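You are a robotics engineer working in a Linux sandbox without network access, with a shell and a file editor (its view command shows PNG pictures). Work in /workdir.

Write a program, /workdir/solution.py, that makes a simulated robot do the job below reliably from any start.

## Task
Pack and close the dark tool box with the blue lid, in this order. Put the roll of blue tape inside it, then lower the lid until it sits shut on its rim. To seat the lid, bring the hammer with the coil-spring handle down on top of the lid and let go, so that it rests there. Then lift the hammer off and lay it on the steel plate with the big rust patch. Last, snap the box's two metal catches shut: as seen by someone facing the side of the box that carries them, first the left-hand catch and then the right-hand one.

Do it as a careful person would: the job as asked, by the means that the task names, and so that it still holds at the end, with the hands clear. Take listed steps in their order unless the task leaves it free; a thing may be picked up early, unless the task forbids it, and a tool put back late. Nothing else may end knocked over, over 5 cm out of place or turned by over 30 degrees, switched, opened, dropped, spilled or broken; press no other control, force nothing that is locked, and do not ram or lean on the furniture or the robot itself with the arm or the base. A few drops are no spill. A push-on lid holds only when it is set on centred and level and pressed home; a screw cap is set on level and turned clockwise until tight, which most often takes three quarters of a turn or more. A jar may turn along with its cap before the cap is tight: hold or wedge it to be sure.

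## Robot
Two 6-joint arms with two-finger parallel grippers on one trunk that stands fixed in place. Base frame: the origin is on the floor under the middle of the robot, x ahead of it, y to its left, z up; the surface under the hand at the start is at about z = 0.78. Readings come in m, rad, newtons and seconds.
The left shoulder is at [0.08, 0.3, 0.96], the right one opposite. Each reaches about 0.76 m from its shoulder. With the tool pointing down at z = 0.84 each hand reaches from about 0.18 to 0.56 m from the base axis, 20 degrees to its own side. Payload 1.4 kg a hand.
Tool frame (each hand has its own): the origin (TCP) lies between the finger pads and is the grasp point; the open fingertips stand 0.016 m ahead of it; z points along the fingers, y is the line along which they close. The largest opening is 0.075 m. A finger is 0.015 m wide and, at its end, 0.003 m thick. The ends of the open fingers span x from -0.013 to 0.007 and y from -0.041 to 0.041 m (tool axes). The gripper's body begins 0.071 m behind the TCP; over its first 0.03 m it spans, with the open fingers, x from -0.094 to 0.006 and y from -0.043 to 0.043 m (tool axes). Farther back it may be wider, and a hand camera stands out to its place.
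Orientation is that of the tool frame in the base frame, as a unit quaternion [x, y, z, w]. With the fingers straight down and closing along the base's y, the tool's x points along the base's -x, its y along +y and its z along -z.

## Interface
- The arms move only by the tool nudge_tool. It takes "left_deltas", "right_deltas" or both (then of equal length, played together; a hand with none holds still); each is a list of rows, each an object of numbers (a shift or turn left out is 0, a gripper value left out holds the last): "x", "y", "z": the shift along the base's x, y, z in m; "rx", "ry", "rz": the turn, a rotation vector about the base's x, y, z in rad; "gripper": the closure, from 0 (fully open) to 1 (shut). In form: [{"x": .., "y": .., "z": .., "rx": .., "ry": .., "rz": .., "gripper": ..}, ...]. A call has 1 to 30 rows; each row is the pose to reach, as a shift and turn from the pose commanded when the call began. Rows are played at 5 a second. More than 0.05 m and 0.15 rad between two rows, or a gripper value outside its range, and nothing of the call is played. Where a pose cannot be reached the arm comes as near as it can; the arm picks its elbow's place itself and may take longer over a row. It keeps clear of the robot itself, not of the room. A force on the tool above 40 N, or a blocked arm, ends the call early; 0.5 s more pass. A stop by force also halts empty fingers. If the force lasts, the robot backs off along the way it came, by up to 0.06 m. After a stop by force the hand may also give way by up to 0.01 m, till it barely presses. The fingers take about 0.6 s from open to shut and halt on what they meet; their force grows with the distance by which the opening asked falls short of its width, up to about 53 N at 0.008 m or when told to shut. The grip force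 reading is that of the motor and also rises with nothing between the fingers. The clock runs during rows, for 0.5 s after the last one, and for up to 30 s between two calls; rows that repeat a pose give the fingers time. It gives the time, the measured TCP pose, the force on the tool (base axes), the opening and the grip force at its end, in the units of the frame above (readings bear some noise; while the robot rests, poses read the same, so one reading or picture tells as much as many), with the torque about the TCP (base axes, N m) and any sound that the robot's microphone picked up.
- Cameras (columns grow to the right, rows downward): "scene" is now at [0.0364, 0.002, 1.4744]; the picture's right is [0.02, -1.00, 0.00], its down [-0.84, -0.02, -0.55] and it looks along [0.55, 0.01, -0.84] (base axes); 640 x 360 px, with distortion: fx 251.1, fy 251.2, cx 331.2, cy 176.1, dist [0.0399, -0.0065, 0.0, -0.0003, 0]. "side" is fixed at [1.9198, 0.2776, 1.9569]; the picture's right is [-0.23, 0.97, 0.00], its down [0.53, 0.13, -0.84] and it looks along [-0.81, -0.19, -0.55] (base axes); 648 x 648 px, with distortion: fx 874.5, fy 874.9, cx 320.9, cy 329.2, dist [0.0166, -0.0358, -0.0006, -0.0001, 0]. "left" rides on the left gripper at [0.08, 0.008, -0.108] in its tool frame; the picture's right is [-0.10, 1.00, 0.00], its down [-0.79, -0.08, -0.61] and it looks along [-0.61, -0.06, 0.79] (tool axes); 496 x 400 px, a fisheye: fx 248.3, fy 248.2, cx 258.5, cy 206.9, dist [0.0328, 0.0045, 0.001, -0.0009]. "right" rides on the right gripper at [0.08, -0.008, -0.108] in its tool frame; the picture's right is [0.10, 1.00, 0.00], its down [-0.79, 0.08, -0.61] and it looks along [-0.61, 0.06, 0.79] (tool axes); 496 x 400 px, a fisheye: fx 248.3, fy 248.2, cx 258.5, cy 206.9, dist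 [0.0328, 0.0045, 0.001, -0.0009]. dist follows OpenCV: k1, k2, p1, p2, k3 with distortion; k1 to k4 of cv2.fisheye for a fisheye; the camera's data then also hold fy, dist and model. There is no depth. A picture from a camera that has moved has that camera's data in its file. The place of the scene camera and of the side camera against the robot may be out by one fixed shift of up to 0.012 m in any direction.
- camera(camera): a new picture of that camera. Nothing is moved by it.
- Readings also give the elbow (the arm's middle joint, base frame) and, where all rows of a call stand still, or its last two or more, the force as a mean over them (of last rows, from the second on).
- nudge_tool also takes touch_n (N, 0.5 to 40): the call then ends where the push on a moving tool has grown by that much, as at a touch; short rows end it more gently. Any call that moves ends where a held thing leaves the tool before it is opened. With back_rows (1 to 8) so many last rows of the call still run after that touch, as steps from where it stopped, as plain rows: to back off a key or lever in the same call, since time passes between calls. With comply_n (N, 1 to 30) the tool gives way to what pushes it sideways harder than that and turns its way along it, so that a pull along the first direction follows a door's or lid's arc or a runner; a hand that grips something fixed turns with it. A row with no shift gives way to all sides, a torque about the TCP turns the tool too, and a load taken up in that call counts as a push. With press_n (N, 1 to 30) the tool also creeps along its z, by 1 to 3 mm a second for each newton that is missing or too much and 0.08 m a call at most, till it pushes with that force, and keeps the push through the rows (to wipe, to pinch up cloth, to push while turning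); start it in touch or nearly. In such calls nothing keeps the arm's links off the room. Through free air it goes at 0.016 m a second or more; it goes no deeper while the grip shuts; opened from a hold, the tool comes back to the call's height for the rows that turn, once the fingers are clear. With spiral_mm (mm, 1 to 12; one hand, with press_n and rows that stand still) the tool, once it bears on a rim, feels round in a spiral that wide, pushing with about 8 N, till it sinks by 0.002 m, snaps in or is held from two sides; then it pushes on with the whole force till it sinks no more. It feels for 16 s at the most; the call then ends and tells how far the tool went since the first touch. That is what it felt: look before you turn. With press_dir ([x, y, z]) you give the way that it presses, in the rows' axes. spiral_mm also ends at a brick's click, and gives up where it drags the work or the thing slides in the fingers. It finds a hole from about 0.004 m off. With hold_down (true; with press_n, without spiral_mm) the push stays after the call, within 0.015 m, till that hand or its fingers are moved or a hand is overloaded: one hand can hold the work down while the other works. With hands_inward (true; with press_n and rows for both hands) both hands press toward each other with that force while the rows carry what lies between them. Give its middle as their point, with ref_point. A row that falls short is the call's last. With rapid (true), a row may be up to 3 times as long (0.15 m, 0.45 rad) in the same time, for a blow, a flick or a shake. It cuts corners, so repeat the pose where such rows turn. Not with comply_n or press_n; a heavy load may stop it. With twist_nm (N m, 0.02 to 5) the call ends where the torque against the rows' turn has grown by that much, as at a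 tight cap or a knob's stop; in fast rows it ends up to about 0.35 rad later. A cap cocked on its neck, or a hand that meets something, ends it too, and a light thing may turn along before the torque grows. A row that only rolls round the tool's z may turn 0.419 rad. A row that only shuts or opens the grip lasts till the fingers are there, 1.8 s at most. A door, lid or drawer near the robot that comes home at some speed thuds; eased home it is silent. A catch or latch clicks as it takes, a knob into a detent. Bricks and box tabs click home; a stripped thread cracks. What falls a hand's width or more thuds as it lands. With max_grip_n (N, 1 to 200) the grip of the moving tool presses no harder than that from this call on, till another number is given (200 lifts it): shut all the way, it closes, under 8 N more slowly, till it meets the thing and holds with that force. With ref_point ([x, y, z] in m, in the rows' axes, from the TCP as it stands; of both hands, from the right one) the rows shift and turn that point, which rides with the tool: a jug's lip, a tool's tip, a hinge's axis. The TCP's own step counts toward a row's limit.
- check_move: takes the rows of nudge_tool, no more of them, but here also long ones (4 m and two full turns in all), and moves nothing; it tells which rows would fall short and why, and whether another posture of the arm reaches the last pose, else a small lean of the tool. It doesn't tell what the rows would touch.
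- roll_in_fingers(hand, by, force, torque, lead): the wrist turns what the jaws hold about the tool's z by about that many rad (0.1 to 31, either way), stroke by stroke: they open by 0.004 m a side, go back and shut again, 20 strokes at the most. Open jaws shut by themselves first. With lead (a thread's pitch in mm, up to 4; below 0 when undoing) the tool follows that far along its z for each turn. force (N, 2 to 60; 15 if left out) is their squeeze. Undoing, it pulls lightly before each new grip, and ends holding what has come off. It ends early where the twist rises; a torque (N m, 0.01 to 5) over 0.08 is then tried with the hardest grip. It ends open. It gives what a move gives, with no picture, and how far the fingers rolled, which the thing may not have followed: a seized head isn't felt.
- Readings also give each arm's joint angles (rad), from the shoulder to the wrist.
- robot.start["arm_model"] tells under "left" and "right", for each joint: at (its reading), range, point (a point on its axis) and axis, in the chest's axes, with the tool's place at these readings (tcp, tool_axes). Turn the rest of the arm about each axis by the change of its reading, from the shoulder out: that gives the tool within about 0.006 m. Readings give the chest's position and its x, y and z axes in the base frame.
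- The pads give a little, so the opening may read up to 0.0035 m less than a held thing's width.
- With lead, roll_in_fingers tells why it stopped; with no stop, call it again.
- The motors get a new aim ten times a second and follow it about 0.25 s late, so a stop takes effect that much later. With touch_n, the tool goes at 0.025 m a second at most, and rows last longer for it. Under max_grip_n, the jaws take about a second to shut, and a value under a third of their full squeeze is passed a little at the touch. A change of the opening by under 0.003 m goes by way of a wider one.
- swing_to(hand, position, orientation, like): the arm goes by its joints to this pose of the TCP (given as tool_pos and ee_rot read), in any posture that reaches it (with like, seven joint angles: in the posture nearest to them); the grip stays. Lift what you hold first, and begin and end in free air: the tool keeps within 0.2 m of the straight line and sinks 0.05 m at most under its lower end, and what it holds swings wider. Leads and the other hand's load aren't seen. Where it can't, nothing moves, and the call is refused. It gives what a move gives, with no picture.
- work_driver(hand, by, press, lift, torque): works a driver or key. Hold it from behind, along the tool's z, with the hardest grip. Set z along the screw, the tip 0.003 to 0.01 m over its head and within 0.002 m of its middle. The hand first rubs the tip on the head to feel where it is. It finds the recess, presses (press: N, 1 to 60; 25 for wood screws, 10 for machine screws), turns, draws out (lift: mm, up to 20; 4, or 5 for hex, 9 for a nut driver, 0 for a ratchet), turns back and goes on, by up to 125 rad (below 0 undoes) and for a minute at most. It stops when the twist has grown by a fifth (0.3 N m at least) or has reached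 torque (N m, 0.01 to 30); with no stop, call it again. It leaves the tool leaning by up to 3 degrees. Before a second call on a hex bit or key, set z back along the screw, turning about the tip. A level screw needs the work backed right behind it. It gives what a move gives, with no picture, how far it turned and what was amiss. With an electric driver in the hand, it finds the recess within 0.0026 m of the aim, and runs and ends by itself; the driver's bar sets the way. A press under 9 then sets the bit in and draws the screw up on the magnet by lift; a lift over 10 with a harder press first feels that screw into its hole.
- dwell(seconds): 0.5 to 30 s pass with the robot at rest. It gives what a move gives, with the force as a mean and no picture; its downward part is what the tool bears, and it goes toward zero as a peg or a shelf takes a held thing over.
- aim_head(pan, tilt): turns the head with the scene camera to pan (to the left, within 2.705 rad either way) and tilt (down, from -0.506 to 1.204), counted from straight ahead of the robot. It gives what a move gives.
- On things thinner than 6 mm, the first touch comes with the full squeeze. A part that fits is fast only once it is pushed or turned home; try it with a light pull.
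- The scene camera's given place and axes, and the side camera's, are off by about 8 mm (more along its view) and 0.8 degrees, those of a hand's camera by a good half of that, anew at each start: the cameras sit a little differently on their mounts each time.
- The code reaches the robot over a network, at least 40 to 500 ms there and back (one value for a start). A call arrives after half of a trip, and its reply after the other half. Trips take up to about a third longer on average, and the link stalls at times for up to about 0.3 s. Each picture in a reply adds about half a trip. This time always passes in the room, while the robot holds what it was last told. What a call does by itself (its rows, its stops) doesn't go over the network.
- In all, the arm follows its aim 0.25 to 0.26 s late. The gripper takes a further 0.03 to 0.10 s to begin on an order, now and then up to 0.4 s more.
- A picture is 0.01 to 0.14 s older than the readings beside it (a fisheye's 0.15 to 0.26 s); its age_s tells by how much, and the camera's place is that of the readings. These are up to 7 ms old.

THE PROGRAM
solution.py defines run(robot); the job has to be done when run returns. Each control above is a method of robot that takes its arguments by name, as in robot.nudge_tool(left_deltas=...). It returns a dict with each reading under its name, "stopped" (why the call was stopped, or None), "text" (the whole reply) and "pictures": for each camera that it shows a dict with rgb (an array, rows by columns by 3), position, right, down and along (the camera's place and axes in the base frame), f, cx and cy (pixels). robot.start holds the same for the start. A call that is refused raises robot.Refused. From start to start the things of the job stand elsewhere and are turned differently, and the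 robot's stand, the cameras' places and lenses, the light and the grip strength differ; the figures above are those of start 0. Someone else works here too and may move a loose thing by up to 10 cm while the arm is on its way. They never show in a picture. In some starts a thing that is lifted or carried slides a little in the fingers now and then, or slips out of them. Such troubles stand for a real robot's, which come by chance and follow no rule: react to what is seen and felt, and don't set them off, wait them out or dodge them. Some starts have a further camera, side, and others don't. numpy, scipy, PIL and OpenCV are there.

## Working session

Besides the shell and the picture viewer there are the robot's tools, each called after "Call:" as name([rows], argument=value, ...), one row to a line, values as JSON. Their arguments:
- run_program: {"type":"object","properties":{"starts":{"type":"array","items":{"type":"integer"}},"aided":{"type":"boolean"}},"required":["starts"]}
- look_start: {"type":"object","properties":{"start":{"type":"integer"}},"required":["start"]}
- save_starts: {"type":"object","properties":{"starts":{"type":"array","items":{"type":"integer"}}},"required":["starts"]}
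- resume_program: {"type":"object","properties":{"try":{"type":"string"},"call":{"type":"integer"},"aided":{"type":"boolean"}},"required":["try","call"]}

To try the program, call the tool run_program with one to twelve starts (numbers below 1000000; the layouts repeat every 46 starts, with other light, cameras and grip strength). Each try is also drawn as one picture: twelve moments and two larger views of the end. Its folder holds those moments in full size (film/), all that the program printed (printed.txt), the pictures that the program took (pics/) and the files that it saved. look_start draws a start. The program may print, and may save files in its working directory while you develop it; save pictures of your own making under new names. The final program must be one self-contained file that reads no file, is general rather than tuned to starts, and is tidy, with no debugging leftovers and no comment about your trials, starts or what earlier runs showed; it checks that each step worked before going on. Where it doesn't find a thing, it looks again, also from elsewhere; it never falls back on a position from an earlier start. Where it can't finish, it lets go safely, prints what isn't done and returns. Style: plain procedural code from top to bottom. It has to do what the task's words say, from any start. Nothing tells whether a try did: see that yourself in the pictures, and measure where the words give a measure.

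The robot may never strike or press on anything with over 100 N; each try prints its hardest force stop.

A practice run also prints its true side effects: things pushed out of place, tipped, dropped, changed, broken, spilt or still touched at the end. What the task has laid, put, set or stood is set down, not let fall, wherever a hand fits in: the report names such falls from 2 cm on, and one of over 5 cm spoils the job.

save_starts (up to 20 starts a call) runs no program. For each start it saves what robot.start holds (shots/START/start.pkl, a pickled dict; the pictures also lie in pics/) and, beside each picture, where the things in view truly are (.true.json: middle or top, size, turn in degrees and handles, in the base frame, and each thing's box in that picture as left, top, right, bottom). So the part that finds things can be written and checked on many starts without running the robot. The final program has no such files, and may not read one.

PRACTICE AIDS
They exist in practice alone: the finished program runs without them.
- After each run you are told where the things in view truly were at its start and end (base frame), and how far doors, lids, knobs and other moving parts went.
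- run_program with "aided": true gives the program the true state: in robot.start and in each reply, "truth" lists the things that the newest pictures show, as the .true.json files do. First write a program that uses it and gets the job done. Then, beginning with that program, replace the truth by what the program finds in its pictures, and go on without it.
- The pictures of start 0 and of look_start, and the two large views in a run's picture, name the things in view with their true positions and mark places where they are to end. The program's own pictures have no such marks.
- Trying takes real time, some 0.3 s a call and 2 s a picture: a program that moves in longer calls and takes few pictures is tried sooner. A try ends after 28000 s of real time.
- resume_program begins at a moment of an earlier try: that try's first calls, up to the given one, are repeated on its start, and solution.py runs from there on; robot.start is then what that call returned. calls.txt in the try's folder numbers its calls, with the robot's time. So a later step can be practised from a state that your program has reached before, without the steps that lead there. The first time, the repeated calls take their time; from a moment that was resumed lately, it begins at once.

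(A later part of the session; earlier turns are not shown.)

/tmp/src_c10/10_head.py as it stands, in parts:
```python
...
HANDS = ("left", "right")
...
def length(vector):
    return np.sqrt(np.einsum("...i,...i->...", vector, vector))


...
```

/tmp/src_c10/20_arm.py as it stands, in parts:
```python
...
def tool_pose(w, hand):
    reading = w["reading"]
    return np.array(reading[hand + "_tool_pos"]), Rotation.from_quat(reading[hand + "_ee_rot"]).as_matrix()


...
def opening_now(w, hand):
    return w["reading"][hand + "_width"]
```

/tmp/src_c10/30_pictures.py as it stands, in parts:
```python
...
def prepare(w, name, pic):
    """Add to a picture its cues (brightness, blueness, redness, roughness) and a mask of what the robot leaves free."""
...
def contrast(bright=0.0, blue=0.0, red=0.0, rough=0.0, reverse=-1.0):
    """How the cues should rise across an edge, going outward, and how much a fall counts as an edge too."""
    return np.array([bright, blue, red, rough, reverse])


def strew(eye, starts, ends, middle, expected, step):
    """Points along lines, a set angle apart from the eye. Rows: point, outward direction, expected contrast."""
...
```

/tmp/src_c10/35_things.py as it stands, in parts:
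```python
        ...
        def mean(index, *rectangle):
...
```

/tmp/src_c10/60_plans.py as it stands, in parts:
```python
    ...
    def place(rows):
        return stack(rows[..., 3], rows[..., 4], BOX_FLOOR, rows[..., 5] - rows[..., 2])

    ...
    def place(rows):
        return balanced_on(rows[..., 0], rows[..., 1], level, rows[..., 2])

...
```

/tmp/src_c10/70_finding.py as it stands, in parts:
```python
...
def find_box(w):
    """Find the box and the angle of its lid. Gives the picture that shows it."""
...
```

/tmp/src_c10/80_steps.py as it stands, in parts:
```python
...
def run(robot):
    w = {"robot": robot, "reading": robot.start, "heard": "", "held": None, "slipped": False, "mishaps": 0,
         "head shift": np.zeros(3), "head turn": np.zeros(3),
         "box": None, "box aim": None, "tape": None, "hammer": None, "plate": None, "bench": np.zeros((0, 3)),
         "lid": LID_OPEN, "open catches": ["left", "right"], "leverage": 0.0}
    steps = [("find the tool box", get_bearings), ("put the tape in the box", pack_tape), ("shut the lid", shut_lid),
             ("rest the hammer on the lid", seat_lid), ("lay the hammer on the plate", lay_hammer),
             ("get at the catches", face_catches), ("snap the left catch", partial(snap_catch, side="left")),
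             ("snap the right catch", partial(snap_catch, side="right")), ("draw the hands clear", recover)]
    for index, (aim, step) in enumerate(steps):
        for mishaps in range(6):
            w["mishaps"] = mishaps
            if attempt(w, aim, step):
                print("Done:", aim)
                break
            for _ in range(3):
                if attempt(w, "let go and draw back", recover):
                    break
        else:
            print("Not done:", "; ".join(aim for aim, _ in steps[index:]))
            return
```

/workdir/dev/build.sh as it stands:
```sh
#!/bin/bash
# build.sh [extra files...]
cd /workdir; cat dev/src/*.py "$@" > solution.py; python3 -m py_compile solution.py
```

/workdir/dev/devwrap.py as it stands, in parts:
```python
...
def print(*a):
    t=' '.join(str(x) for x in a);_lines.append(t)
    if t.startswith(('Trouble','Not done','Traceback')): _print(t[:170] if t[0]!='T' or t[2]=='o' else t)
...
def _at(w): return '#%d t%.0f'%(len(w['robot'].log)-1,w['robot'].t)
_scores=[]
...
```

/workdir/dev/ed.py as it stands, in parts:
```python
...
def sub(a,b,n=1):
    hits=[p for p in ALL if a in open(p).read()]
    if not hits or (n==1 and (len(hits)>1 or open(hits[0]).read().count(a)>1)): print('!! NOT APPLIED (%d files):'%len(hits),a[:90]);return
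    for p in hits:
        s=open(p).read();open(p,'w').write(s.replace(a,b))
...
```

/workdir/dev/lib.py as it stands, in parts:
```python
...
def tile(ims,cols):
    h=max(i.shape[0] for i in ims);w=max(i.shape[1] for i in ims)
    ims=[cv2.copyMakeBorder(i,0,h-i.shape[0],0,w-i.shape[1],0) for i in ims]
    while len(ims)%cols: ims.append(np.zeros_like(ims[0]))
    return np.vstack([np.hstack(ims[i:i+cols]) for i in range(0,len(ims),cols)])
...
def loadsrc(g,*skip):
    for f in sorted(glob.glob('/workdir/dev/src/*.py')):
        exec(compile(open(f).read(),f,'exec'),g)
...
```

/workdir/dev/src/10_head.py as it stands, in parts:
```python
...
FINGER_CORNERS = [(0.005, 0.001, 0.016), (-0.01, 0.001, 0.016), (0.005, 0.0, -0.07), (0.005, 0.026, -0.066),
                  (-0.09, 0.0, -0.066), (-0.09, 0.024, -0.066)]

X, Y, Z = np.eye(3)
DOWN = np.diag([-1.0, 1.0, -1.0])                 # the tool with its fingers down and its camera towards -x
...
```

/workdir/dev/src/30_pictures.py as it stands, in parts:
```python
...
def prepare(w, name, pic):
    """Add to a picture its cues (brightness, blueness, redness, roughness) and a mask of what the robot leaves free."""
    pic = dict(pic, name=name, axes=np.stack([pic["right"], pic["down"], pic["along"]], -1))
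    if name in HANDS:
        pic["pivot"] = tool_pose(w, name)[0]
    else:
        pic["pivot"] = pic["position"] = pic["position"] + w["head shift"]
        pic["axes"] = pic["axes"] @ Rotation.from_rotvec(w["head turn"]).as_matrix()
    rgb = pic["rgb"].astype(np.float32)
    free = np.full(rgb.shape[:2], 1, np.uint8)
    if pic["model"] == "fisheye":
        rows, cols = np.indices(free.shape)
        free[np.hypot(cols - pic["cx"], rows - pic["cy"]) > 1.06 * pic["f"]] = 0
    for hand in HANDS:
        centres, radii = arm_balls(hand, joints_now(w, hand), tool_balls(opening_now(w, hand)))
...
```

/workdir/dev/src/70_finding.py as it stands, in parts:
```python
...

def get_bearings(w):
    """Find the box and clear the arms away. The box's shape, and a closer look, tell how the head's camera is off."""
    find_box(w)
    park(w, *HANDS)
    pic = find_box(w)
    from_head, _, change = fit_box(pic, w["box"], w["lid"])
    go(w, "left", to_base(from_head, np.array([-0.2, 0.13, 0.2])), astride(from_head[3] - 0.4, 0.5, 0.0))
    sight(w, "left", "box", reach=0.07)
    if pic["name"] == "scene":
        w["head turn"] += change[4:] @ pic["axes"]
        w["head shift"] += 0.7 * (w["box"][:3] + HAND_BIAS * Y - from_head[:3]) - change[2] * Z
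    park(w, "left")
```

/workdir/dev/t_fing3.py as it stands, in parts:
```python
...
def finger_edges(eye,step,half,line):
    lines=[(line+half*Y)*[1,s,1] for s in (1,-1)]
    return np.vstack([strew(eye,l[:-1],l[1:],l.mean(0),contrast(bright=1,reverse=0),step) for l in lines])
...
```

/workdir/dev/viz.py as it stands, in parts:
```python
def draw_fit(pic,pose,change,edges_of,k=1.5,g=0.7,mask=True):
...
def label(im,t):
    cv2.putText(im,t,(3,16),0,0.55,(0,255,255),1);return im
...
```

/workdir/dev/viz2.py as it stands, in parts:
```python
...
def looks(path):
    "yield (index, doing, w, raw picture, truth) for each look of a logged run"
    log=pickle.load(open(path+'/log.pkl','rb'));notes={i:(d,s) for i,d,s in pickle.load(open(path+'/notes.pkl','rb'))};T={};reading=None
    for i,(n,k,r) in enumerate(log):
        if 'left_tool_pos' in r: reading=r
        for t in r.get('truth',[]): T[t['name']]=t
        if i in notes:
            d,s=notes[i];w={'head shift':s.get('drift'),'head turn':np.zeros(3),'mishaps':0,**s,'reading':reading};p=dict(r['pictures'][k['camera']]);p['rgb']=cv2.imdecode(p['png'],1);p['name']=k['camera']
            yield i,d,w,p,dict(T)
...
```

```bash
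cd /workdir && python3 - <<'EOF'
exec(open('dev/ed.py').read())
sub("""                  (-0.09, 0.0, -0.066), (-0.09, 0.024, -0.066)]
""","""                  (-0.09, 0.0, -0.066), (-0.09, 0.024, -0.066)]
FINGER_OUTLINE = np.array([[-39, 0, -33], [-5, 0, 16], [5, 1, 16], [5, 3, 16], [5, 6.5, -6], [5, 25, -52]]) / 1000
""")
sub("""    if name in HANDS:
        pic["pivot"] = tool_pose(w, name)[0]
    else:""","""    if name in HANDS:
        pic["pivot"], rot = tool_pose(w, name)
        pic["position"] = pic["position"] + rot @ w["camera shift"][name]
    else:""")
sub("""def get_bearings(w):
    \"\"\"Find the box and clear the arms away. The box's shape, and a closer look, tell how the head's camera is off.\"\"\"
    find_box(w)
""","""def finger_edges(eye, step, opening):
    \"\"\"The outline of the dark fingers as their own camera sees it, in the tool's frame.\"\"\"
    lines = [(FINGER_OUTLINE + opening / 2 * Y) * [1, side, 1] for side in (1, -1)]
    return np.vstack([strew(eye, line[:-1], line[1:], line.mean(0), contrast(bright=1, reverse=0), step)
                      for line in lines])


def gauge_camera(w, hand):
    \"\"\"A hand's camera sits some millimetres off its given place. The fingers in its picture tell by how much.\"\"\"
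    pic, (tcp, rot) = look(w, hand), tool_pose(w, hand)
    pic.update(name="fingers", position=(pic["position"] - tcp) @ rot, axes=rot.T @ pic["axes"], pivot=np.zeros(3),
               free=np.ones_like(pic["free"]))
    edges_of = partial(finger_edges, opening=opening_now(w, hand))
    _, score, change = fit_edges(pic, np.zeros(4), edges_of, [0.006, 0.006, 0.006, 0.005])
    if score > 0.55:
        w["camera shift"][hand] -= change[:3]


def get_bearings(w):
    \"\"\"Find the box and clear the arms away. The box's shape, and a closer look, tell how the head's camera is off.\"\"\"
    for hand in HANDS:
        gauge_camera(w, hand)
    find_box(w)
""")
sub("""         "head shift": np.zeros(3), "head turn": np.zeros(3),
""","""         "head shift": np.zeros(3), "head turn": np.zeros(3), "camera shift": {hand: np.zeros(3) for hand in HANDS},
""")
EOF
cat >> dev/devwrap.py <<'EOF'
_gc=gauge_camera
def gauge_camera(w,hand):
    _scores.clear();_gc(w,hand);print('  ',_at(w),'camera',hand,_scores,np.round(w['camera shift'][hand]*1000))
EOF
sed -i "s/w={'head shift':s.get('drift'),/w={'camera shift':{h:np.zeros(3) for h in HANDS},'head shift':s.get('drift'),/" dev/viz2.py
cat > dev/t_fing5.py <<'EOF'
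import sys; sys.path.insert(0,'/workdir/dev')
from lib import *
loadsrc(globals());exec(open('/workdir/dev/viz.py').read())
S=pickle.load(open('/tmp/starts.pkl','rb'));rows=[];ims=[]
_fe=fit_edges;last={}
def fit_edges(pic,pose,edges_of,*a,**k):
    r=_fe(pic,pose,edges_of,*a,**k);last.update(pic=pic,pose=pose,edges_of=edges_of,r=r);return r
for s,r in S.items():
    for h in HANDS:
        w={'reading':r,'held':None,'camera shift':{h:np.zeros(3) for h in HANDS}}
        look=lambda w,n:prepare(w,n,r['pictures'][n])
        gauge_camera(w,h);a=w['camera shift'][h].copy();sc=last['r'][1]
        ims.append(label(draw_fit(last['pic'],last['pose'],last['r'][2],last['edges_of'],1.0,mask=False),'%s %s %.2f %s'%(s,h,sc,np.round(a*1000)))[:330])
        gauge_camera(w,h);b=w['camera shift'][h]
        rows.append([s,h=='right',sc,*a*1000,length(a-b)*1000])
rows=np.array(rows);np.set_printoptions(precision=2,suppress=True)
print(rows[:,2].min(),rows[:,3:6].mean(0),rows[:,3:6].std(0),np.percentile(rows[:,6],[50,90,100]))
cv2.imwrite('dev/m0.png',tile([ims[i] for i in np.argsort(rows[:,2])[:12]],4))
EOF
python3 dev/t_fing5.py; awk 'length>120' dev/src/*.py
```

```text
0.6881720430107527 [-0.03  0.56 -0.16] [3.84 3.38 4.27] [0.09 0.44 1.35]
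```

View /workdir/dev/m0.png

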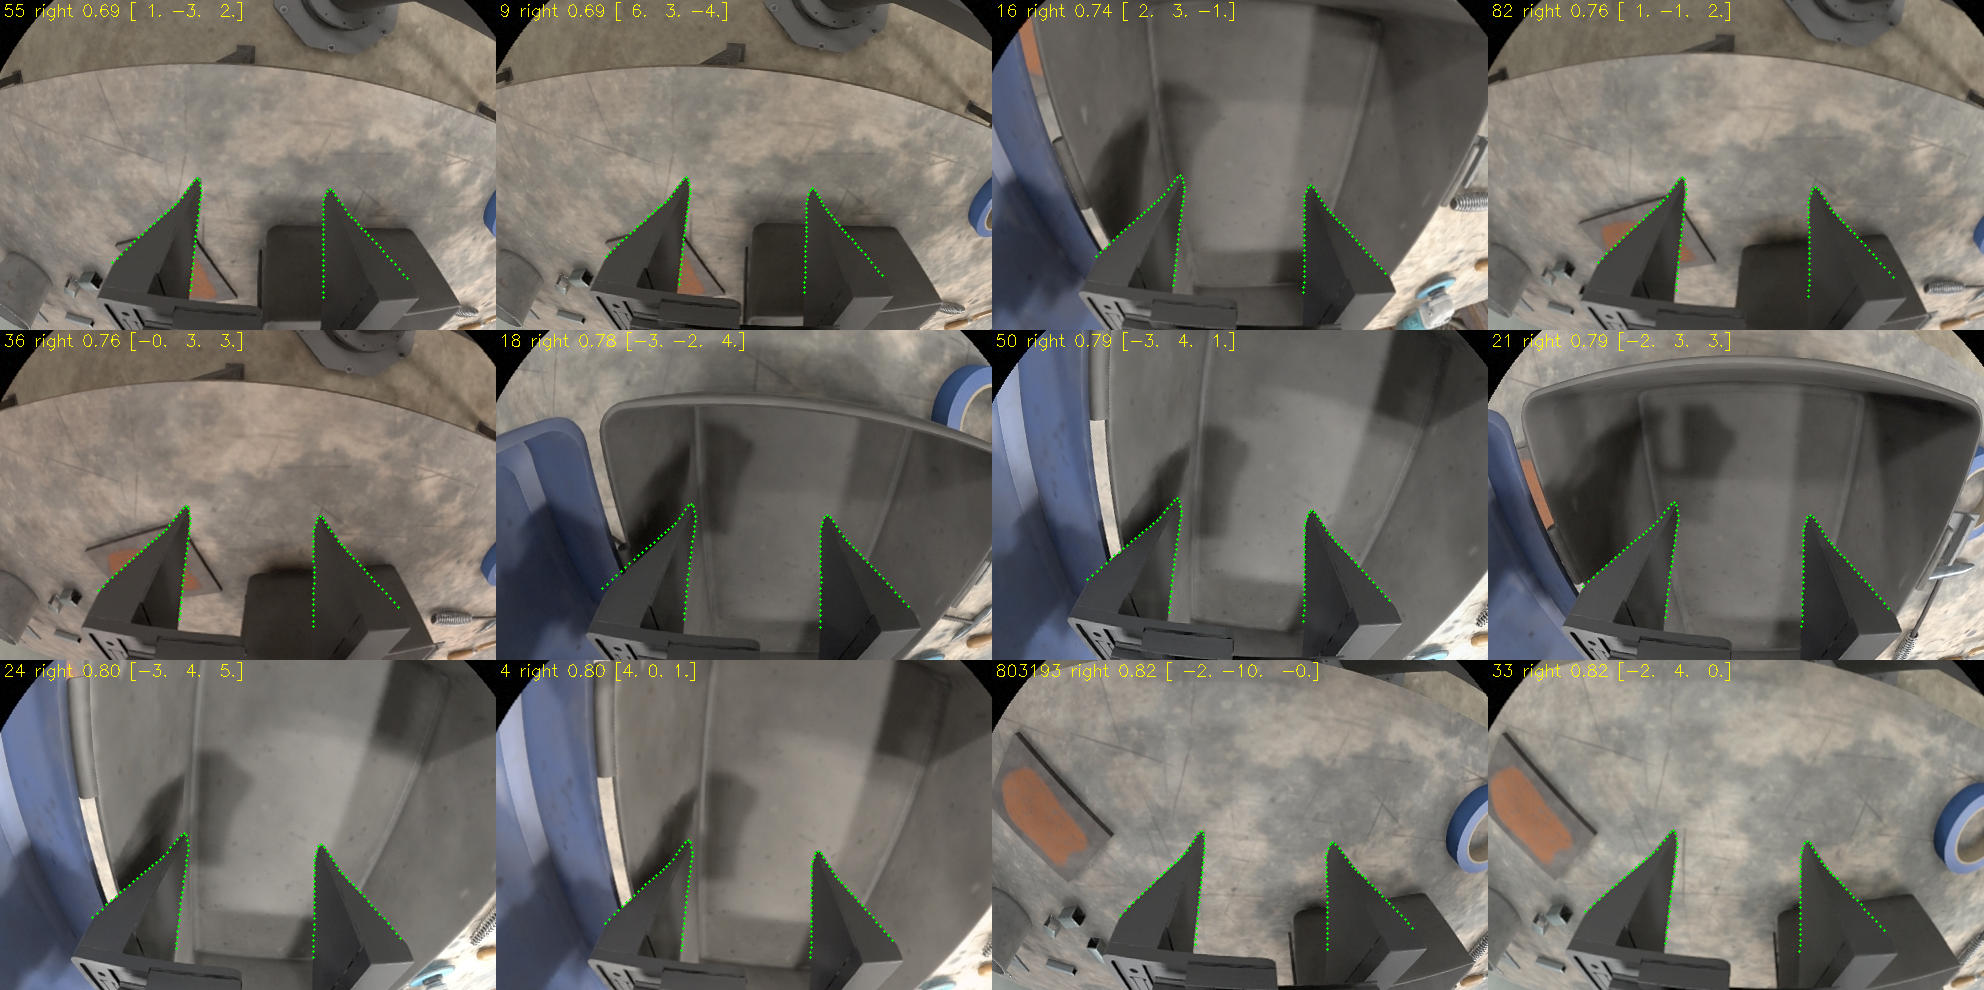

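```bash
cd /workdir && dev/build.sh dev/devwrap.py
```

```text
(no output)
```

Call:
run_program(starts=[803193,21203,18,44,489,273], aided=true)

```text
start 803193: the program ran to its end; ended at 310 s after 154 calls; force stops 0; side effects: none; picture: runs/025_start803193/film.png
truly, at the start (base frame, m): masking tape middle [0.298, -0.028, 0.792], turned -97.0 degrees; tool box middle [0.62, -0.102, 0.841], turned -166.0 degrees; tool box lid middle [0.663, -0.271, 0.998], turned to 105.0 degrees (shut 0.0, open 105.0); chipping hammer middle [0.492, 0.199, 0.794], turned -174.0 degrees; rusty base plate middle [0.341, -0.553, 0.784], turned 40.0 degrees; left tool box catch middle [0.697, 0.051, 0.879], turned to 90.0 degrees (shut 0.0, open 90.0); right tool box catch middle [0.48, -0.004, 0.879], turned to 90.0 degrees (shut 0.0, open 90.0); fine grinding disc middle [0.498, 0.47, 0.789], turned 120.0 degrees; small bolt middle [0.414, 0.55, 0.784], turned 90.0 degrees; small bolt middle [0.374, 0.55, 0.784], turned 90.0 degrees; tube offcut middle [0.51, -0.57, 0.792], turned 110.0 degrees; wire brush middle [0.65, 0.5, 0.8], turned 90.0 degrees; fibre sanding disc middle [0.518, 0.631, 0.782], turned 120.0 degrees; fibre sanding disc middle [0.509, 0.641, 0.784], turned 160.0 degrees; tube offcut middle [0.595, -0.55, 0.792], turned -170.0 degrees; flat file middle [0.73, 0.508, 0.789], turned 90.0 degrees
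truly, at the end (base frame, m): masking tape middle [0.604, -0.133, 0.796], turned -129.0 degrees; tool box middle [0.62, -0.105, 0.841], turned -166.0 degrees; tool box lid middle [0.62, -0.103, 0.947], turned to -0.0 degrees (shut 0.0, open 105.0); chipping hammer middle [0.368, -0.547, 0.8], turned -140.0 degrees; rusty base plate middle [0.341, -0.553, 0.784], turned 40.0 degrees; left tool box catch middle [0.7, 0.033, 0.901], turned to 0.0 degrees (shut 0.0, open 90.0); right tool box catch middle [0.483, -0.022, 0.901], turned to 0.0 degrees (shut 0.0, open 90.0); socket switch middle [0.274, 0.695, 0.834], turned to 10.0 degrees (shut -10.0, open 10.0); small bolt middle [0.374, 0.55, 0.784], turned 90.0 degrees; small bolt middle [0.414, 0.55, 0.784], turned 90.0 degrees; vice jaw middle [0.198, -0.81, 0.85], slid to -0.0 (shut 0.0, open 0.08); fine grinding disc middle [0.498, 0.47, 0.789], turned 120.0 degrees; vice screw bar middle [0.123, -0.81, 0.826], turned to -0.0 degrees (shut 0.0, open 200.0); tube offcut middle [0.51, -0.57, 0.792], turned 110.0 degrees; fibre sanding disc middle [0.509, 0.641, 0.784], turned 160.0 degrees; fibre sanding disc middle [0.518, 0.631, 0.782], turned 120.0 degrees
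truly, parts that move: tool box lid turns from 0 (shut) to 105 (open) degrees: 105 at the start, -0 to 105 on the way, -0 at the end; left tool box catch turns from 0 (shut) to 90 (open) degrees: 90 at the start, -0 to 90 on the way, 0 at the end; right tool box catch turns from 0 (shut) to 90 (open) degrees: 90 at the start, -0 to 90 on the way, 0 at the end; socket switch turns from -10 (shut) to 10 (open) degrees: 10 at the start, 10 to 10 on the way, 10 at the end; vice jaw slides from 0 (shut) to 80 (open) mm: -0 at the start, -0 to -0 on the way, -0 at the end; vice screw bar turns from 0 (shut) to 200 (open) degrees: -0 at the start, -0 to -0 on the way, -0 at the end; spindle lock button slides from 0 (shut) to 4 (open) mm: -0 at the start, -0 to -0 on the way, -0 at the end

start 21203: the program ran to its end; ended at 388 s after 180 calls; force stops 0; side effects: none; picture: runs/025_start21203/film.png
truly, at the start (base frame, m): masking tape middle [0.358, 0.05, 0.792], turned -156.0 degrees; tool box middle [0.668, -0.12, 0.841], turned 180.0 degrees; tool box lid middle [0.668, -0.295, 0.998], turned to 105.0 degrees (shut 0.0, open 105.0); chipping hammer middle [0.617, 0.154, 0.794], turned -94.0 degrees; rusty base plate middle [0.507, -0.477, 0.784], turned 68.0 degrees; left tool box catch middle [0.78, 0.01, 0.879], turned to 90.0 degrees (shut 0.0, open 90.0); right tool box catch middle [0.556, 0.01, 0.879], turned to 90.0 degrees (shut 0.0, open 90.0); fine grinding disc middle [0.548, 0.42, 0.789], turned 120.0 degrees; small bolt middle [0.424, 0.5, 0.784], turned 90.0 degrees; small bolt middle [0.464, 0.5, 0.784], turned 90.0 degrees; fibre sanding disc middle [0.568, 0.581, 0.782], turned 120.0 degrees; fibre sanding disc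 middle [0.559, 0.591, 0.784], turned 160.0 degrees; wire brush middle [0.7, 0.45, 0.8], turned 90.0 degrees; fibre sanding disc middle [0.588, 0.634, 0.781], turned 90.0 degrees; tube offcut middle [0.56, -0.62, 0.792], turned 110.0 degrees; flat file middle [0.78, 0.458, 0.789], turned 90.0 degrees
truly, at the end (base frame, m): masking tape middle [0.651, -0.135, 0.796], turned 152.0 degrees; tool box middle [0.659, -0.124, 0.841], turned 179.0 degrees; tool box lid middle [0.659, -0.122, 0.947], turned to -0.0 degrees (shut 0.0, open 105.0); chipping hammer middle [0.493, -0.502, 0.801], turned 79.0 degrees; rusty base plate middle [0.507, -0.477, 0.784], turned 68.0 degrees; left tool box catch middle [0.772, -0.012, 0.901], turned to 0.0 degrees (shut 0.0, open 90.0); right tool box catch middle [0.548, -0.009, 0.901], turned to 0.0 degrees (shut 0.0, open 90.0); socket switch middle [0.324, 0.645, 0.834], turned to 10.0 degrees (shut -10.0, open 10.0); grinder plug middle [0.325, 0.73, 0.842], turned 90.0 degrees; small bolt middle [0.424, 0.5, 0.784], turned 90.0 degrees; small bolt middle [0.464, 0.5, 0.784], turned 90.0 degrees; vice jaw middle [0.248, -0.86, 0.85], slid to -0.0 (shut 0.0, open 0.08); vice screw bar middle [0.173, -0.86, 0.826], turned to -0.0 degrees (shut 0.0, open 200.0); fine grinding disc middle [0.548, 0.42, 0.789], turned 120.0 degrees; fibre sanding disc middle [0.559, 0.591, 0.784], turned 160.0 degrees; fibre sanding disc middle [0.568, 0.581, 0.782], turned 120.0 degrees
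truly, parts that move: tool box lid turns from 0 (shut) to 105 (open) degrees: 105 at the start, -0 to 105 on the way, -0 at the end; left tool box catch turns from 0 (shut) to 90 (open) degrees: 90 at the start, -0 to 90 on the way, 0 at the end; right tool box catch turns from 0 (shut) to 90 (open) degrees: 90 at the start, -0 to 90 on the way, 0 at the end; vice jaw slides from 0 (shut) to 80 (open) mm: -0 at the start, -0 to -0 on the way, -0 at the end; vice screw bar turns from 0 (shut) to 200 (open) degrees: -0 at the start, -0 to -0 on the way, -0 at the end; socket switch turns from -10 (shut) to 10 (open) degrees: 10 at the start, 10 to 10 on the way, 10 at the end; spindle lock button slides from 0 (shut) to 4 (open) mm: -0 at the start, -0 to -0 on the way, -0 at the end; grinder switch slides from 0 (shut) to 10 (open) mm: -0 at the start, -0 to -0 on the way, -0 at the end

start 18: the program ran to its end; ended at 423 s after 177 calls; force stops 0; side effects: none; picture: runs/025_start18/film.png
truly, at the start (base frame, m): masking tape middle [0.313, -0.019, 0.792], turned 90.0 degrees; tool box middle [0.52, -0.188, 0.841], turned 180.0 degrees; tool box lid middle [0.52, -0.363, 0.998], turned to 105.0 degrees (shut 0.0, open 105.0); chipping hammer middle [0.601, 0.097, 0.794], turned 72.0 degrees; rusty base plate middle [0.521, -0.467, 0.784], turned -43.0 degrees; left tool box catch middle [0.632, -0.058, 0.879], turned to 90.0 degrees (shut 0.0, open 90.0); right tool box catch middle [0.408, -0.058, 0.879], turned to 90.0 degrees (shut 0.0, open 90.0); fine grinding disc middle [0.498, 0.42, 0.789], turned 120.0 degrees; small bolt middle [0.414, 0.5, 0.784], turned 90.0 degrees; small bolt middle [0.374, 0.5, 0.784], turned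 90.0 degrees; wire brush middle [0.65, 0.45, 0.8], turned 90.0 degrees; fibre sanding disc middle [0.518, 0.581, 0.782], turned 120.0 degrees; fibre sanding disc middle [0.509, 0.591, 0.784], turned 160.0 degrees; fibre sanding disc middle [0.538, 0.634, 0.781], turned 90.0 degrees; flat file middle [0.73, 0.458, 0.789], turned 90.0 degrees; tube offcut middle [0.51, -0.62, 0.792], turned 110.0 degrees
truly, at the end (base frame, m): masking tape middle [0.428, -0.206, 0.796], turned 8.0 degrees; tool box middle [0.513, -0.195, 0.841], turned 178.0 degrees; tool box lid middle [0.513, -0.193, 0.947], turned to -0.0 degrees (shut 0.0, open 105.0); chipping hammer middle [0.538, -0.485, 0.8], turned 148.0 degrees; rusty base plate middle [0.521, -0.467, 0.784], turned -43.0 degrees; left tool box catch middle [0.629, -0.084, 0.901], turned to 0.0 degrees (shut 0.0, open 90.0); right tool box catch middle [0.405, -0.077, 0.901], turned to 0.0 degrees (shut 0.0, open 90.0); small bolt middle [0.374, 0.5, 0.784], turned 90.0 degrees; small bolt middle [0.414, 0.5, 0.784], turned 90.0 degrees; fine grinding disc middle [0.498, 0.42, 0.789], turned 120.0 degrees; fibre sanding disc middle [0.509, 0.591, 0.784], turned 160.0 degrees; fibre sanding disc middle [0.518, 0.581, 0.782], turned 120.0 degrees; tube offcut middle [0.51, -0.62, 0.792], turned 110.0 degrees; vice jaw middle [0.198, -0.86, 0.85], slid to -0.0 (shut 0.0, open 0.08); vice screw bar middle [0.123, -0.86, 0.826], turned to -0.0 degrees (shut 0.0, open 200.0); fibre sanding disc middle [0.538, 0.634, 0.781], turned 90.0 degrees
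truly, parts that move: tool box lid turns from 0 (shut) to 105 (open) degrees: 105 at the start, -0 to 105 on the way, -0 at the end; left tool box catch turns from 0 (shut) to 90 (open) degrees: 90 at the start, -0 to 90 on the way, 0 at the end; right tool box catch turns from 0 (shut) to 90 (open) degrees: 90 at the start, -0 to 90 on the way, 0 at the end; vice jaw slides from 0 (shut) to 80 (open) mm: -0 at the start, -0 to -0 on the way, -0 at the end; vice screw bar turns from 0 (shut) to 200 (open) degrees: -0 at the start, -0 to -0 on the way, -0 at the end; spindle lock button slides from 0 (shut) to 4 (open) mm: -0 at the start, -0 to -0 on the way, -0 at the end; socket switch turns from -10 (shut) to 10 (open) degrees: 10 at the start, 10 to 10 on the way, 10 at the end

start 44: the program ran to its end; ended at 319 s after 157 calls; force stops 0; side effects: none; picture: runs/025_start44/film.png
truly, at the start (base frame, m): masking tape middle [0.342, 0.1, 0.792], turned 90.0 degrees; tool box middle [0.549, -0.07, 0.841], turned 180.0 degrees; tool box lid middle [0.549, -0.245, 0.998], turned to 105.0 degrees (shut 0.0, open 105.0); chipping hammer middle [0.577, 0.201, 0.794], turned -137.0 degrees; rusty base plate middle [0.518, -0.288, 0.784], turned 33.0 degrees; left tool box catch middle [0.661, 0.06, 0.879], turned to 90.0 degrees (shut 0.0, open 90.0); right tool box catch middle [0.437, 0.06, 0.879], turned to 90.0 degrees (shut 0.0, open 90.0); small bolt middle [0.474, 0.55, 0.784], turned 90.0 degrees; fine grinding disc middle [0.598, 0.47, 0.789], turned 120.0 degrees; small bolt middle [0.514, 0.55, 0.784], turned 90.0 degrees; tube offcut middle [0.61, -0.57, 0.792], turned 110.0 degrees; tube offcut middle [0.695, -0.55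, 0.792], turned -170.0 degrees; socket switch middle [0.374, 0.695, 0.834], turned to 10.0 degrees (shut -10.0, open 10.0); fibre sanding disc middle [0.618, 0.631, 0.782], turned 120.0 degrees; fibre sanding disc middle [0.609, 0.641, 0.784], turned 160.0 degrees; vice jaw middle [0.298, -0.81, 0.85], slid to -0.0 (shut 0.0, open 0.08)
truly, at the end (base frame, m): masking tape middle [0.532, -0.089, 0.796], turned 43.0 degrees; tool box middle [0.549, -0.07, 0.841], turned 180.0 degrees; tool box lid middle [0.549, -0.068, 0.947], turned to -0.0 degrees (shut 0.0, open 105.0); chipping hammer middle [0.545, -0.287, 0.8], turned -159.0 degrees; rusty base plate middle [0.518, -0.288, 0.784], turned 33.0 degrees; left tool box catch middle [0.661, 0.044, 0.901], turned to 0.0 degrees (shut 0.0, open 90.0); right tool box catch middle [0.437, 0.044, 0.901], turned to 0.1 degrees (shut 0.0, open 90.0); socket switch middle [0.374, 0.695, 0.834], turned to 10.0 degrees (shut -10.0, open 10.0); small bolt middle [0.474, 0.55, 0.784], turned 90.0 degrees; grinder plug middle [0.375, 0.78, 0.842], turned 90.0 degrees; vice jaw middle [0.298, -0.81, 0.85], slid to -0.0 (shut 0.0, open 0.08); vice screw bar middle [0.223, -0.81, 0.826], turned to -0.0 degrees (shut 0.0, open 200.0); small bolt middle [0.514, 0.55, 0.784], turned 90.0 degrees; fine grinding disc middle [0.598, 0.47, 0.789], turned 120.0 degrees
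truly, parts that move: tool box lid turns from 0 (shut) to 105 (open) degrees: 105 at the start, -0 to 105 on the way, -0 at the end; left tool box catch turns from 0 (shut) to 90 (open) degrees: 90 at the start, -0 to 90 on the way, 0 at the end; right tool box catch turns from 0 (shut) to 90 (open) degrees: 90 at the start, 0.1 to 90 on the way, 0.1 at the end; socket switch turns from -10 (shut) to 10 (open) degrees: 10 at the start, 10 to 10 on the way, 10 at the end; vice jaw slides from 0 (shut) to 80 (open) mm: -0 at the start, -0 to -0 on the way, -0 at the end; vice screw bar turns from 0 (shut) to 200 (open) degrees: -0 at the start, -0 to -0 on the way, -0 at the end; spindle lock button slides from 0 (shut) to 4 (open) mm: -0 at the start, -0 to -0 on the way, -0 at the end

start 489: the program ran to its end; ended at 449 s after 217 calls; force stops 0; side effects: none; picture: runs/025_start489/film.png
truly, at the start (base frame, m): masking tape middle [0.308, 0.072, 0.792], turned -47.0 degrees; tool box middle [0.654, 0.052, 0.841], turned 160.0 degrees; tool box lid middle [0.593, -0.112, 0.998], turned to 105.0 degrees (shut 0.0, open 105.0); chipping hammer middle [0.455, 0.354, 0.794], turned -20.0 degrees; rusty base plate middle [0.453, -0.232, 0.784], turned -103.0 degrees; left tool box catch middle [0.804, 0.134, 0.879], turned to 90.0 degrees (shut 0.0, open 90.0); right tool box catch middle [0.594, 0.212, 0.879], turned to 90.0 degrees (shut 0.0, open 90.0); tube offcut middle [0.51, -0.47, 0.792], turned 110.0 degrees; tube offcut middle [0.595, -0.45, 0.792], turned -170.0 degrees; tube offcut middle [0.55, -0.535, 0.792], turned 150.0 degrees; fine grinding disc middle [0.498, 0.57, 0.789], turned 120.0 degrees; small bolt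 middle [0.374, 0.65, 0.784], turned 90.0 degrees; small bolt middle [0.414, 0.65, 0.784], turned 90.0 degrees; offcut tin middle [0.55, -0.67, 0.835], turned 90.0 degrees; coarse grinding disc middle [0.807, 0.333, 0.797], turned -171.0 degrees; wire brush middle [0.65, 0.6, 0.8], turned 90.0 degrees
truly, at the end (base frame, m): masking tape middle [0.653, 0.046, 0.796], turned 14.0 degrees; tool box middle [0.661, 0.043, 0.841], turned 176.0 degrees; tool box lid middle [0.661, 0.045, 0.947], turned to -0.0 degrees (shut 0.0, open 105.0); chipping hammer middle [0.464, -0.22, 0.801], turned -124.0 degrees; rusty base plate middle [0.453, -0.232, 0.784], turned -103.0 degrees; left tool box catch middle [0.779, 0.15, 0.901], turned to 0.0 degrees (shut 0.0, open 90.0); right tool box catch middle [0.556, 0.163, 0.901], turned to 0.0 degrees (shut 0.0, open 90.0); vice jaw middle [0.198, -0.71, 0.85], slid to -0.0 (shut 0.0, open 0.08); vice screw bar middle [0.123, -0.71, 0.826], turned to -0.0 degrees (shut 0.0, open 200.0); small bolt middle [0.374, 0.65, 0.784], turned 90.0 degrees; tube offcut middle [0.51, -0.47, 0.792], turned 110.0 degrees; fine grinding disc middle [0.498, 0.57, 0.789], turned 120.0 degrees; tube offcut middle [0.55, -0.535, 0.792], turned 150.0 degrees; offcut tin middle [0.55, -0.67, 0.835], turned 90.0 degrees; tube offcut middle [0.595, -0.45, 0.792], turned -170.0 degrees; fibre sanding disc middle [0.509, 0.741, 0.784], turned 160.0 degrees
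truly, parts that move: tool box lid turns from 0 (shut) to 105 (open) degrees: 105 at the start, -0 to 105 on the way, -0 at the end; left tool box catch turns from 0 (shut) to 90 (open) degrees: 90 at the start, -0 to 90 on the way, 0 at the end; right tool box catch turns from 0 (shut) to 90 (open) degrees: 90 at the start, -0 to 90 on the way, 0 at the end; socket switch turns from -10 (shut) to 10 (open) degrees: 10 at the start, 10 to 10 on the way, 10 at the end; spindle lock button slides from 0 (shut) to 4 (open) mm: -0 at the start, -0 to -0 on the way, -0 at the end; vice jaw slides from 0 (shut) to 80 (open) mm: -0 at the start, -0 to -0 on the way, -0 at the end; vice screw bar turns from 0 (shut) to 200 (open) degrees: -0 at the start, -0 to -0 on the way, -0 at the end; grinder switch slides from 0 (shut) to 10 (open) mm: -0 at the start, -0 to -0 on the way, -0 at the end

start 273: the program ran to its end; ended at 435 s after 228 calls; force stops 0; side effects: none; picture: runs/025_start273/film.png
truly, at the start (base frame, m): masking tape middle [0.358, 0.05, 0.792], turned -156.0 degrees; tool box middle [0.668, -0.12, 0.841], turned 180.0 degrees; tool box lid middle [0.668, -0.295, 0.998], turned to 105.0 degrees (shut 0.0, open 105.0); chipping hammer middle [0.617, 0.154, 0.794], turned -94.0 degrees; rusty base plate middle [0.507, -0.477, 0.784], turned 68.0 degrees; left tool box catch middle [0.78, 0.01, 0.879], turned to 90.0 degrees (shut 0.0, open 90.0); right tool box catch middle [0.556, 0.01, 0.879], turned to 90.0 degrees (shut 0.0, open 90.0); fine grinding disc middle [0.548, 0.42, 0.789], turned 120.0 degrees; small bolt middle [0.424, 0.5, 0.784], turned 90.0 degrees; small bolt middle [0.464, 0.5, 0.784], turned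 90.0 degrees; fibre sanding disc middle [0.568, 0.581, 0.782], turned 120.0 degrees; fibre sanding disc middle [0.559, 0.591, 0.784], turned 160.0 degrees; wire brush middle [0.7, 0.45, 0.8], turned 90.0 degrees; fibre sanding disc middle [0.588, 0.634, 0.781], turned 90.0 degrees; tube offcut middle [0.56, -0.62, 0.792], turned 110.0 degrees; flat file middle [0.78, 0.458, 0.789], turned 90.0 degrees
truly, at the end (base frame, m): masking tape middle [0.362, 0.1, 0.792], turned -119.0 degrees; tool box middle [0.668, -0.12, 0.841], turned 180.0 degrees; tool box lid middle [0.668, -0.295, 0.998], turned to 105.0 degrees (shut 0.0, open 105.0); chipping hammer middle [0.617, 0.154, 0.794], turned -94.0 degrees; rusty base plate middle [0.507, -0.477, 0.784], turned 68.0 degrees; left tool box catch middle [0.78, 0.01, 0.879], turned to 90.0 degrees (shut 0.0, open 90.0); right tool box catch middle [0.556, 0.01, 0.879], turned to 90.0 degrees (shut 0.0, open 90.0); small bolt middle [0.424, 0.5, 0.784], turned 90.0 degrees; small bolt middle [0.464, 0.5, 0.784], turned 90.0 degrees; vice jaw middle [0.248, -0.86, 0.85], slid to -0.0 (shut 0.0, open 0.08); fine grinding disc middle [0.548, 0.42, 0.789], turned 120.0 degrees; vice screw bar middle [0.173, -0.86, 0.826], turned to -0.0 degrees (shut 0.0, open 200.0); fibre sanding disc middle [0.559, 0.591, 0.784], turned 160.0 degrees; fibre sanding disc middle [0.568, 0.581, 0.782], turned 120.0 degrees; tube offcut middle [0.56, -0.62, 0.792], turned 110.0 degrees; fibre sanding disc middle [0.588, 0.634, 0.781], turned 90.0 degrees
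truly, parts that move: tool box lid turns from 0 (shut) to 105 (open) degrees: 105 at the start, 105 to 105 on the way, 105 at the end; left tool box catch turns from 0 (shut) to 90 (open) degrees: 90 at the start, 90 to 90 on the way, 90 at the end; right tool box catch turns from 0 (shut) to 90 (open) degrees: 90 at the start, 90 to 90 on the way, 90 at the end; vice jaw slides from 0 (shut) to 80 (open) mm: -0 at the start, -0 to -0 on the way, -0 at the end; vice screw bar turns from 0 (shut) to 200 (open) degrees: -0 at the start, -0 to -0 on the way, -0 at the end; socket switch turns from -10 (shut) to 10 (open) degrees: 10 at the start, 10 to 10 on the way, 10 at the end; spindle lock button slides from 0 (shut) to 4 (open) mm: -0 at the start, -0 to -0 on the way, -0 at the end; grinder switch slides from 0 (shut) to 10 (open) mm: -0 at the start, -0 to -0 on the way, -0 at the end
Trouble, trying to put the tape in the box: the tape didn't come to rest where it should
Trouble, trying to put the tape in the box: the tape didn't come to rest where it should
Trouble, trying to put the tape in the box: the tape didn't come to rest where it should
Trouble, trying to put the tape in the box: the tape didn't come to rest where it should
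Trouble, trying to put the tape in the box: the tape didn't come to rest where it should
Trouble, trying to put the tape in the box: the tape didn't come to rest where it should
Not done: put the tape in the box; shut the lid; rest the hammer on the lid; lay the hammer on the plate; get at the catches; snap the left catch; snap the right catch; d
```

```bash
cd /workdir && cut -c1-200 runs/025_start273/dev.txt | head -70; echo; head -22 runs/022_start273/dev.txt | cut -c1-200; grep -h "touch 7" runs/025*/dev.txt | cut -c1-120 | head -30
```

```text
   #1 t0 camera left [0.99] [-2. -4.  3.]
   #2 t0 camera right [0.94] [-5.  7.  3.]
   #3 t0 find_box [0.96] err [-4  1  0  0] lid 1.83
   #6 t8 find_box [0.94] err [-4  1  0  0] lid 1.83
   #8 t14 sight left box [0.88] err [ -3 -18   1   0] lid 1.83
Done: find the tool box
   #10 t18 find_box [0.95] err [-3 -8  0  0] lid 1.83
   #11 t18 find tape [1.0, 0.16] err [-7 -9  0  0] 
   plan_tape 2s 0.51 right hold [-0.047 -0.     0.017] [-0.001  0.549 -0.836] place [-0.016 -0.013  0.004 -0.92 ]
   #14 t29 sight right tape [1.0] err [-8 11 11  0] 
   #16 t31 sight right tape 0.008 [1.0] err [-8 11 11  0] 
   #20 t38 touch 3 calls 3 moved [  3.   4. -23.] z 0.8067 above -1
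   #23 t41 shut right 0.0188
   #27 t49 sight right box 0.01 [0.85, 0.87] err [-34  -2  12   2] lid 1.83
   #33 t59 touch 7 calls 2 moved [-0.  0.  1.] z 0.8526 above 39
Trouble, trying to put the tape in the box: the tape didn't come to rest where it should
   #37 t65 shut right 0.0187
   #42 t76 touch 7 calls 2 moved [  6.   9. -14.] z 0.8073 above 10
   #47 t86 find_box [0.93] err [-3 -9  0  0] lid 1.83
   #48 t86 find tape [1.0, 0.17, 1.0] err [ -7 -10   0   0] 
   plan_tape 3s 0.51 right hold [-0.046  0.01   0.017] [ 0.122  0.536 -0.836] place [-0.016 -0.013  0.004 -0.695]
   #51 t97 sight right tape [1.0] err [-9 12 11  0] 
   #53 t99 sight right tape 0.008 [1.0] err [-8 11 11  0] 
   #56 t105 touch 3 calls 2 moved [  3.   4. -20.] z 0.8077 above -0
   #59 t108 shut right 0.0178
   #63 t116 sight right box 0.01 [0.9, 0.9, 0.91] err [-41  -2  12   2] lid 1.83
   #69 t127 touch 7 calls 2 moved [-0.  0.  2.] z 0.8556 above 42
Trouble, trying to put the tape in the box: the tape didn't come to rest where it should
   #73 t132 shut right 0.0178
   #78 t143 touch 7 calls 2 moved [  6.   9. -15.] z 0.8078 above 11
   #83 t155 find_box [0.93] err [-3 -8  0  0] lid 1.83
   #84 t155 find tape [1.0, 0.17, 1.0] err [ -5 -10   0   0] 
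   plan_tape 2s 0.51 right hold [-0.044 -0.016  0.017] [-0.183  0.519 -0.835] place [-0.016 -0.013  0.004 -1.258]
   #87 t166 sight right tape [1.0] err [-8 10 10  0] 
   #89 t168 sight right tape 0.008 [1.0] err [-8 10 10  0] 
   #92 t173 touch 3 calls 2 moved [  1.   3. -23.] z 0.8063 above -0
   #95 t176 shut right 0.0188
   #99 t184 sight right box 0.01 [0.91, 0.9] err [-33  -2  12   1] lid 1.83
   #105 t195 touch 7 calls 2 moved [-1. -0.  1.] z 0.8527 above 40
Trouble, trying to put the tape in the box: the tape didn't come to rest where it should
   #109 t201 shut right 0.0188
   #114 t212 touch 7 calls 2 moved [  3.   4. -17.] z 0.8058 above 9
   #119 t223 find_box [0.93] err [-3 -9  0  0] lid 1.83
   #120 t223 find tape [1.0, 0.16, 1.0] err [-10  -8   0   0] 
   plan_tape 2s 0.51 right hold [-0.047  0.005  0.017] [ 0.06   0.546 -0.835] place [-0.016 -0.013  0.004 -0.809]
   #123 t233 sight right tape [1.0] err [-9 10 12  0] 
   #125 t235 sight right tape 0.008 [1.0] err [-8 11 11  0] 
   #129 t242 touch 3 calls 3 moved [  1.   3. -24.] z 0.8075 above -1
   #132 t245 shut right 0.0189
   #136 t253 sight right box 0.01 [0.89, 0.9] err [-34  -2  12   2] lid 1.83
   #142 t264 touch 7 calls 2 moved [-1.  0.  1.] z 0.8535 above 41
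Trouble, trying to put the tape in the box: the tape didn't come to rest where it should
   #146 t270 shut right 0.0189
   #151 t280 touch 7 calls 2 moved [  4.   6. -15.] z 0.8073 above 10
   #156 t292 find_box [0.94] err [-2 -9  0  0] lid 1.83
   #157 t292 find tape [1.0, 0.16, 1.0] err [-8 -8  0  0] 
   plan_tape 2s 0.51 right hold [-0.046  0.011  0.017] [ 0.131  0.536 -0.834] place [-0.016 -0.013  0.004 -0.678]
   #160 t303 sight right tape [1.0] err [-10  10  13   0] 
   #162 t305 sight right tape 0.008 [0.99] err [-9 10 11  0] 
   #165 t311 touch 3 calls 2 moved [  2.   4. -22.] z 0.8084 above 0
   #168 t314 shut right 0.0166
   #172 t322 sight right box 0.01 [0.91, 0.94, 0.9] err [-52  -1  13   3] lid 1.83
   #178 t334 touch 7 calls 2 moved [-1.  0.  1.] z 0.8563 above 42
Trouble, trying to put the tape in the box: the tape didn't come to rest where it should
   #182 t340 shut right 0.0166
   #187 t351 touch 7 calls 2 moved [  5.   7. -14.] z 0.8085 above 11
   #192 t362 find_box [0.94] err [-2 -8  0  0] lid 1.83
   #193 t362 find tape [1.0, 0.17, 1.0] err [ -5 -10   0   0] 
   plan_tape 3s 0.51 right hold [-0.045  0.014  0.017] [ 0.162  0.525 -0.835] place [-0.016 -0.013  0.004 -0.621]
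   #196 t374 sight right tape [1.0] err [-9 10 13  0] 

   #1 t0 find_box [0.96] err [-5  1  0  0] lid 1.83
   #4 t8 find_box [0.93] err [-3  2  0  0] lid 1.83
   #6 t13 sight left box [0.87] err [ -5 -14   2   0] lid 1.83
Done: find the tool box
   #8 t18 find_box [0.94] err [-3 -6  0  0] lid 1.83
   #9 t18 find tape [1.0, 0.17] err [-10  -6   0   0] 
   plan_tape 3s 0.51 right hold [-0.047  0.     0.017] [ 0.005  0.551 -0.835] place [-0.016 -0.013  0.004 -0.91 ]
   #12 t29 sight right tape [1.0] err [ 0  5 12  0] 
   #14 t31 sight right tape 0.008 [0.56, 1.0, 1.0] FAILED 
Trouble, trying to put the tape in the box: the tape isn't where it was
   #18 t41 find_box [0.95] err [-4 -5  0  0] lid 1.83
   #19 t41 find tape [1.0, 0.17, 0.19] err [-6 -6  0  0] 
   plan_tape 2s 0.51 right hold [-0.045  0.013  0.017] [ 0.157  0.528 -0.835] place [-0.016 -0.013  0.004 -0.629]
   #22 t52 sight right tape [1.0] err [-2  2 11  0] 
   #24 t54 sight right tape 0.008 [0.99] err [-1  3 11  0] 
   #28 t62 touch 3 calls 3 moved [  2.   3. -23.] z 0.8073 above -1
   #31 t65 shut right 0.0176
   #35 t72 sight right box 0.01 [0.92] err [ -4 -11  10   0] lid 1.83
Trouble, trying to put the tape in the box: TEST DROP tape other
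   #39 t78 shut right 0.0002
   #41 t84 find_box [0.94] err [-3 -6  0  0] lid 1.83
   #42 t84 find tape [0.33, 1.0, 0.03] err [-7 -2  4  0] 
   #31 t69 touch 7 calls 3 moved [  4.   2. -28.] z 0.8041 above -3
   #76 t194 touch 7 calls 3 moved [  1.  -1. -17.] z 0.8067 above 11
   #101 t257 touch 7 calls 2 moved [  1.   1. -22.] z 0.9848 above 8
   #130 t325 touch 7 calls 3 moved [  3.  -1. -32.] z 0.8071 above -6
   #32 t60 touch 7 calls 3 moved [  7.   2. -28.] z 0.8097 above -3
   #78 t180 touch 7 calls 2 moved [  4.  -2. -23.] z 0.8020 above 3
   #104 t237 touch 7 calls 2 moved [ -0.   0. -24.] z 0.9847 above 3
   #132 t298 touch 7 calls 2 moved [  3.  -1. -23.] z 0.8048 above 0
   #33 t59 touch 7 calls 2 moved [-0.  0.  1.] z 0.8526 above 39
   #42 t76 touch 7 calls 2 moved [  6.   9. -14.] z 0.8073 above 10
   #69 t127 touch 7 calls 2 moved [-0.  0.  2.] z 0.8556 above 42
   #78 t143 touch 7 calls 2 moved [  6.   9. -15.] z 0.8078 above 11
   #105 t195 touch 7 calls 2 moved [-1. -0.  1.] z 0.8527 above 40
   #114 t212 touch 7 calls 2 moved [  3.   4. -17.] z 0.8058 above 9
   #142 t264 touch 7 calls 2 moved [-1.  0.  1.] z 0.8535 above 41
   #151 t280 touch 7 calls 2 moved [  4.   6. -15.] z 0.8073 above 10
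   #178 t334 touch 7 calls 2 moved [-1.  0.  1.] z 0.8563 above 42
   #187 t351 touch 7 calls 2 moved [  5.   7. -14.] z 0.8085 above 11
   #215 t406 touch 7 calls 2 moved [-2.  1.  1.] z 0.8557 above 42
   #224 t423 touch 7 calls 2 moved [  5.   9. -15.] z 0.8081 above 11
   #31 t56 touch 7 calls 3 moved [  3.   1. -23.] z 0.8064 above 2
   #82 t174 touch 7 calls 2 moved [  2.  -3. -28.] z 0.9854 above 2
   #112 t236 touch 7 calls 3 moved [  7.  -0. -28.] z 0.8079 above -1
   #30 t53 touch 7 calls 2 moved [  8.  -3. -21.] z 0.7974 above 5
   #74 t164 touch 7 calls 2 moved [  6.  -4. -14.] z 0.7980 above 11
   #103 t228 touch 7 calls 2 moved [  7.   5. -16.] z 0.9957 above 10
   #133 t296 touch 7 calls 3 moved [  3.   0. -31.] z 0.7977 above -8
   #31 t58 touch 7 calls 3 moved [  8.   3. -26.] z 0.8026 above -0
   #77 t160 touch 7 calls 2 moved [  7.   1. -20.] z 0.9854 above 3
   #106 t221 touch 7 calls 3 moved [  5.  -3. -28.] z 0.8069 above -1
```

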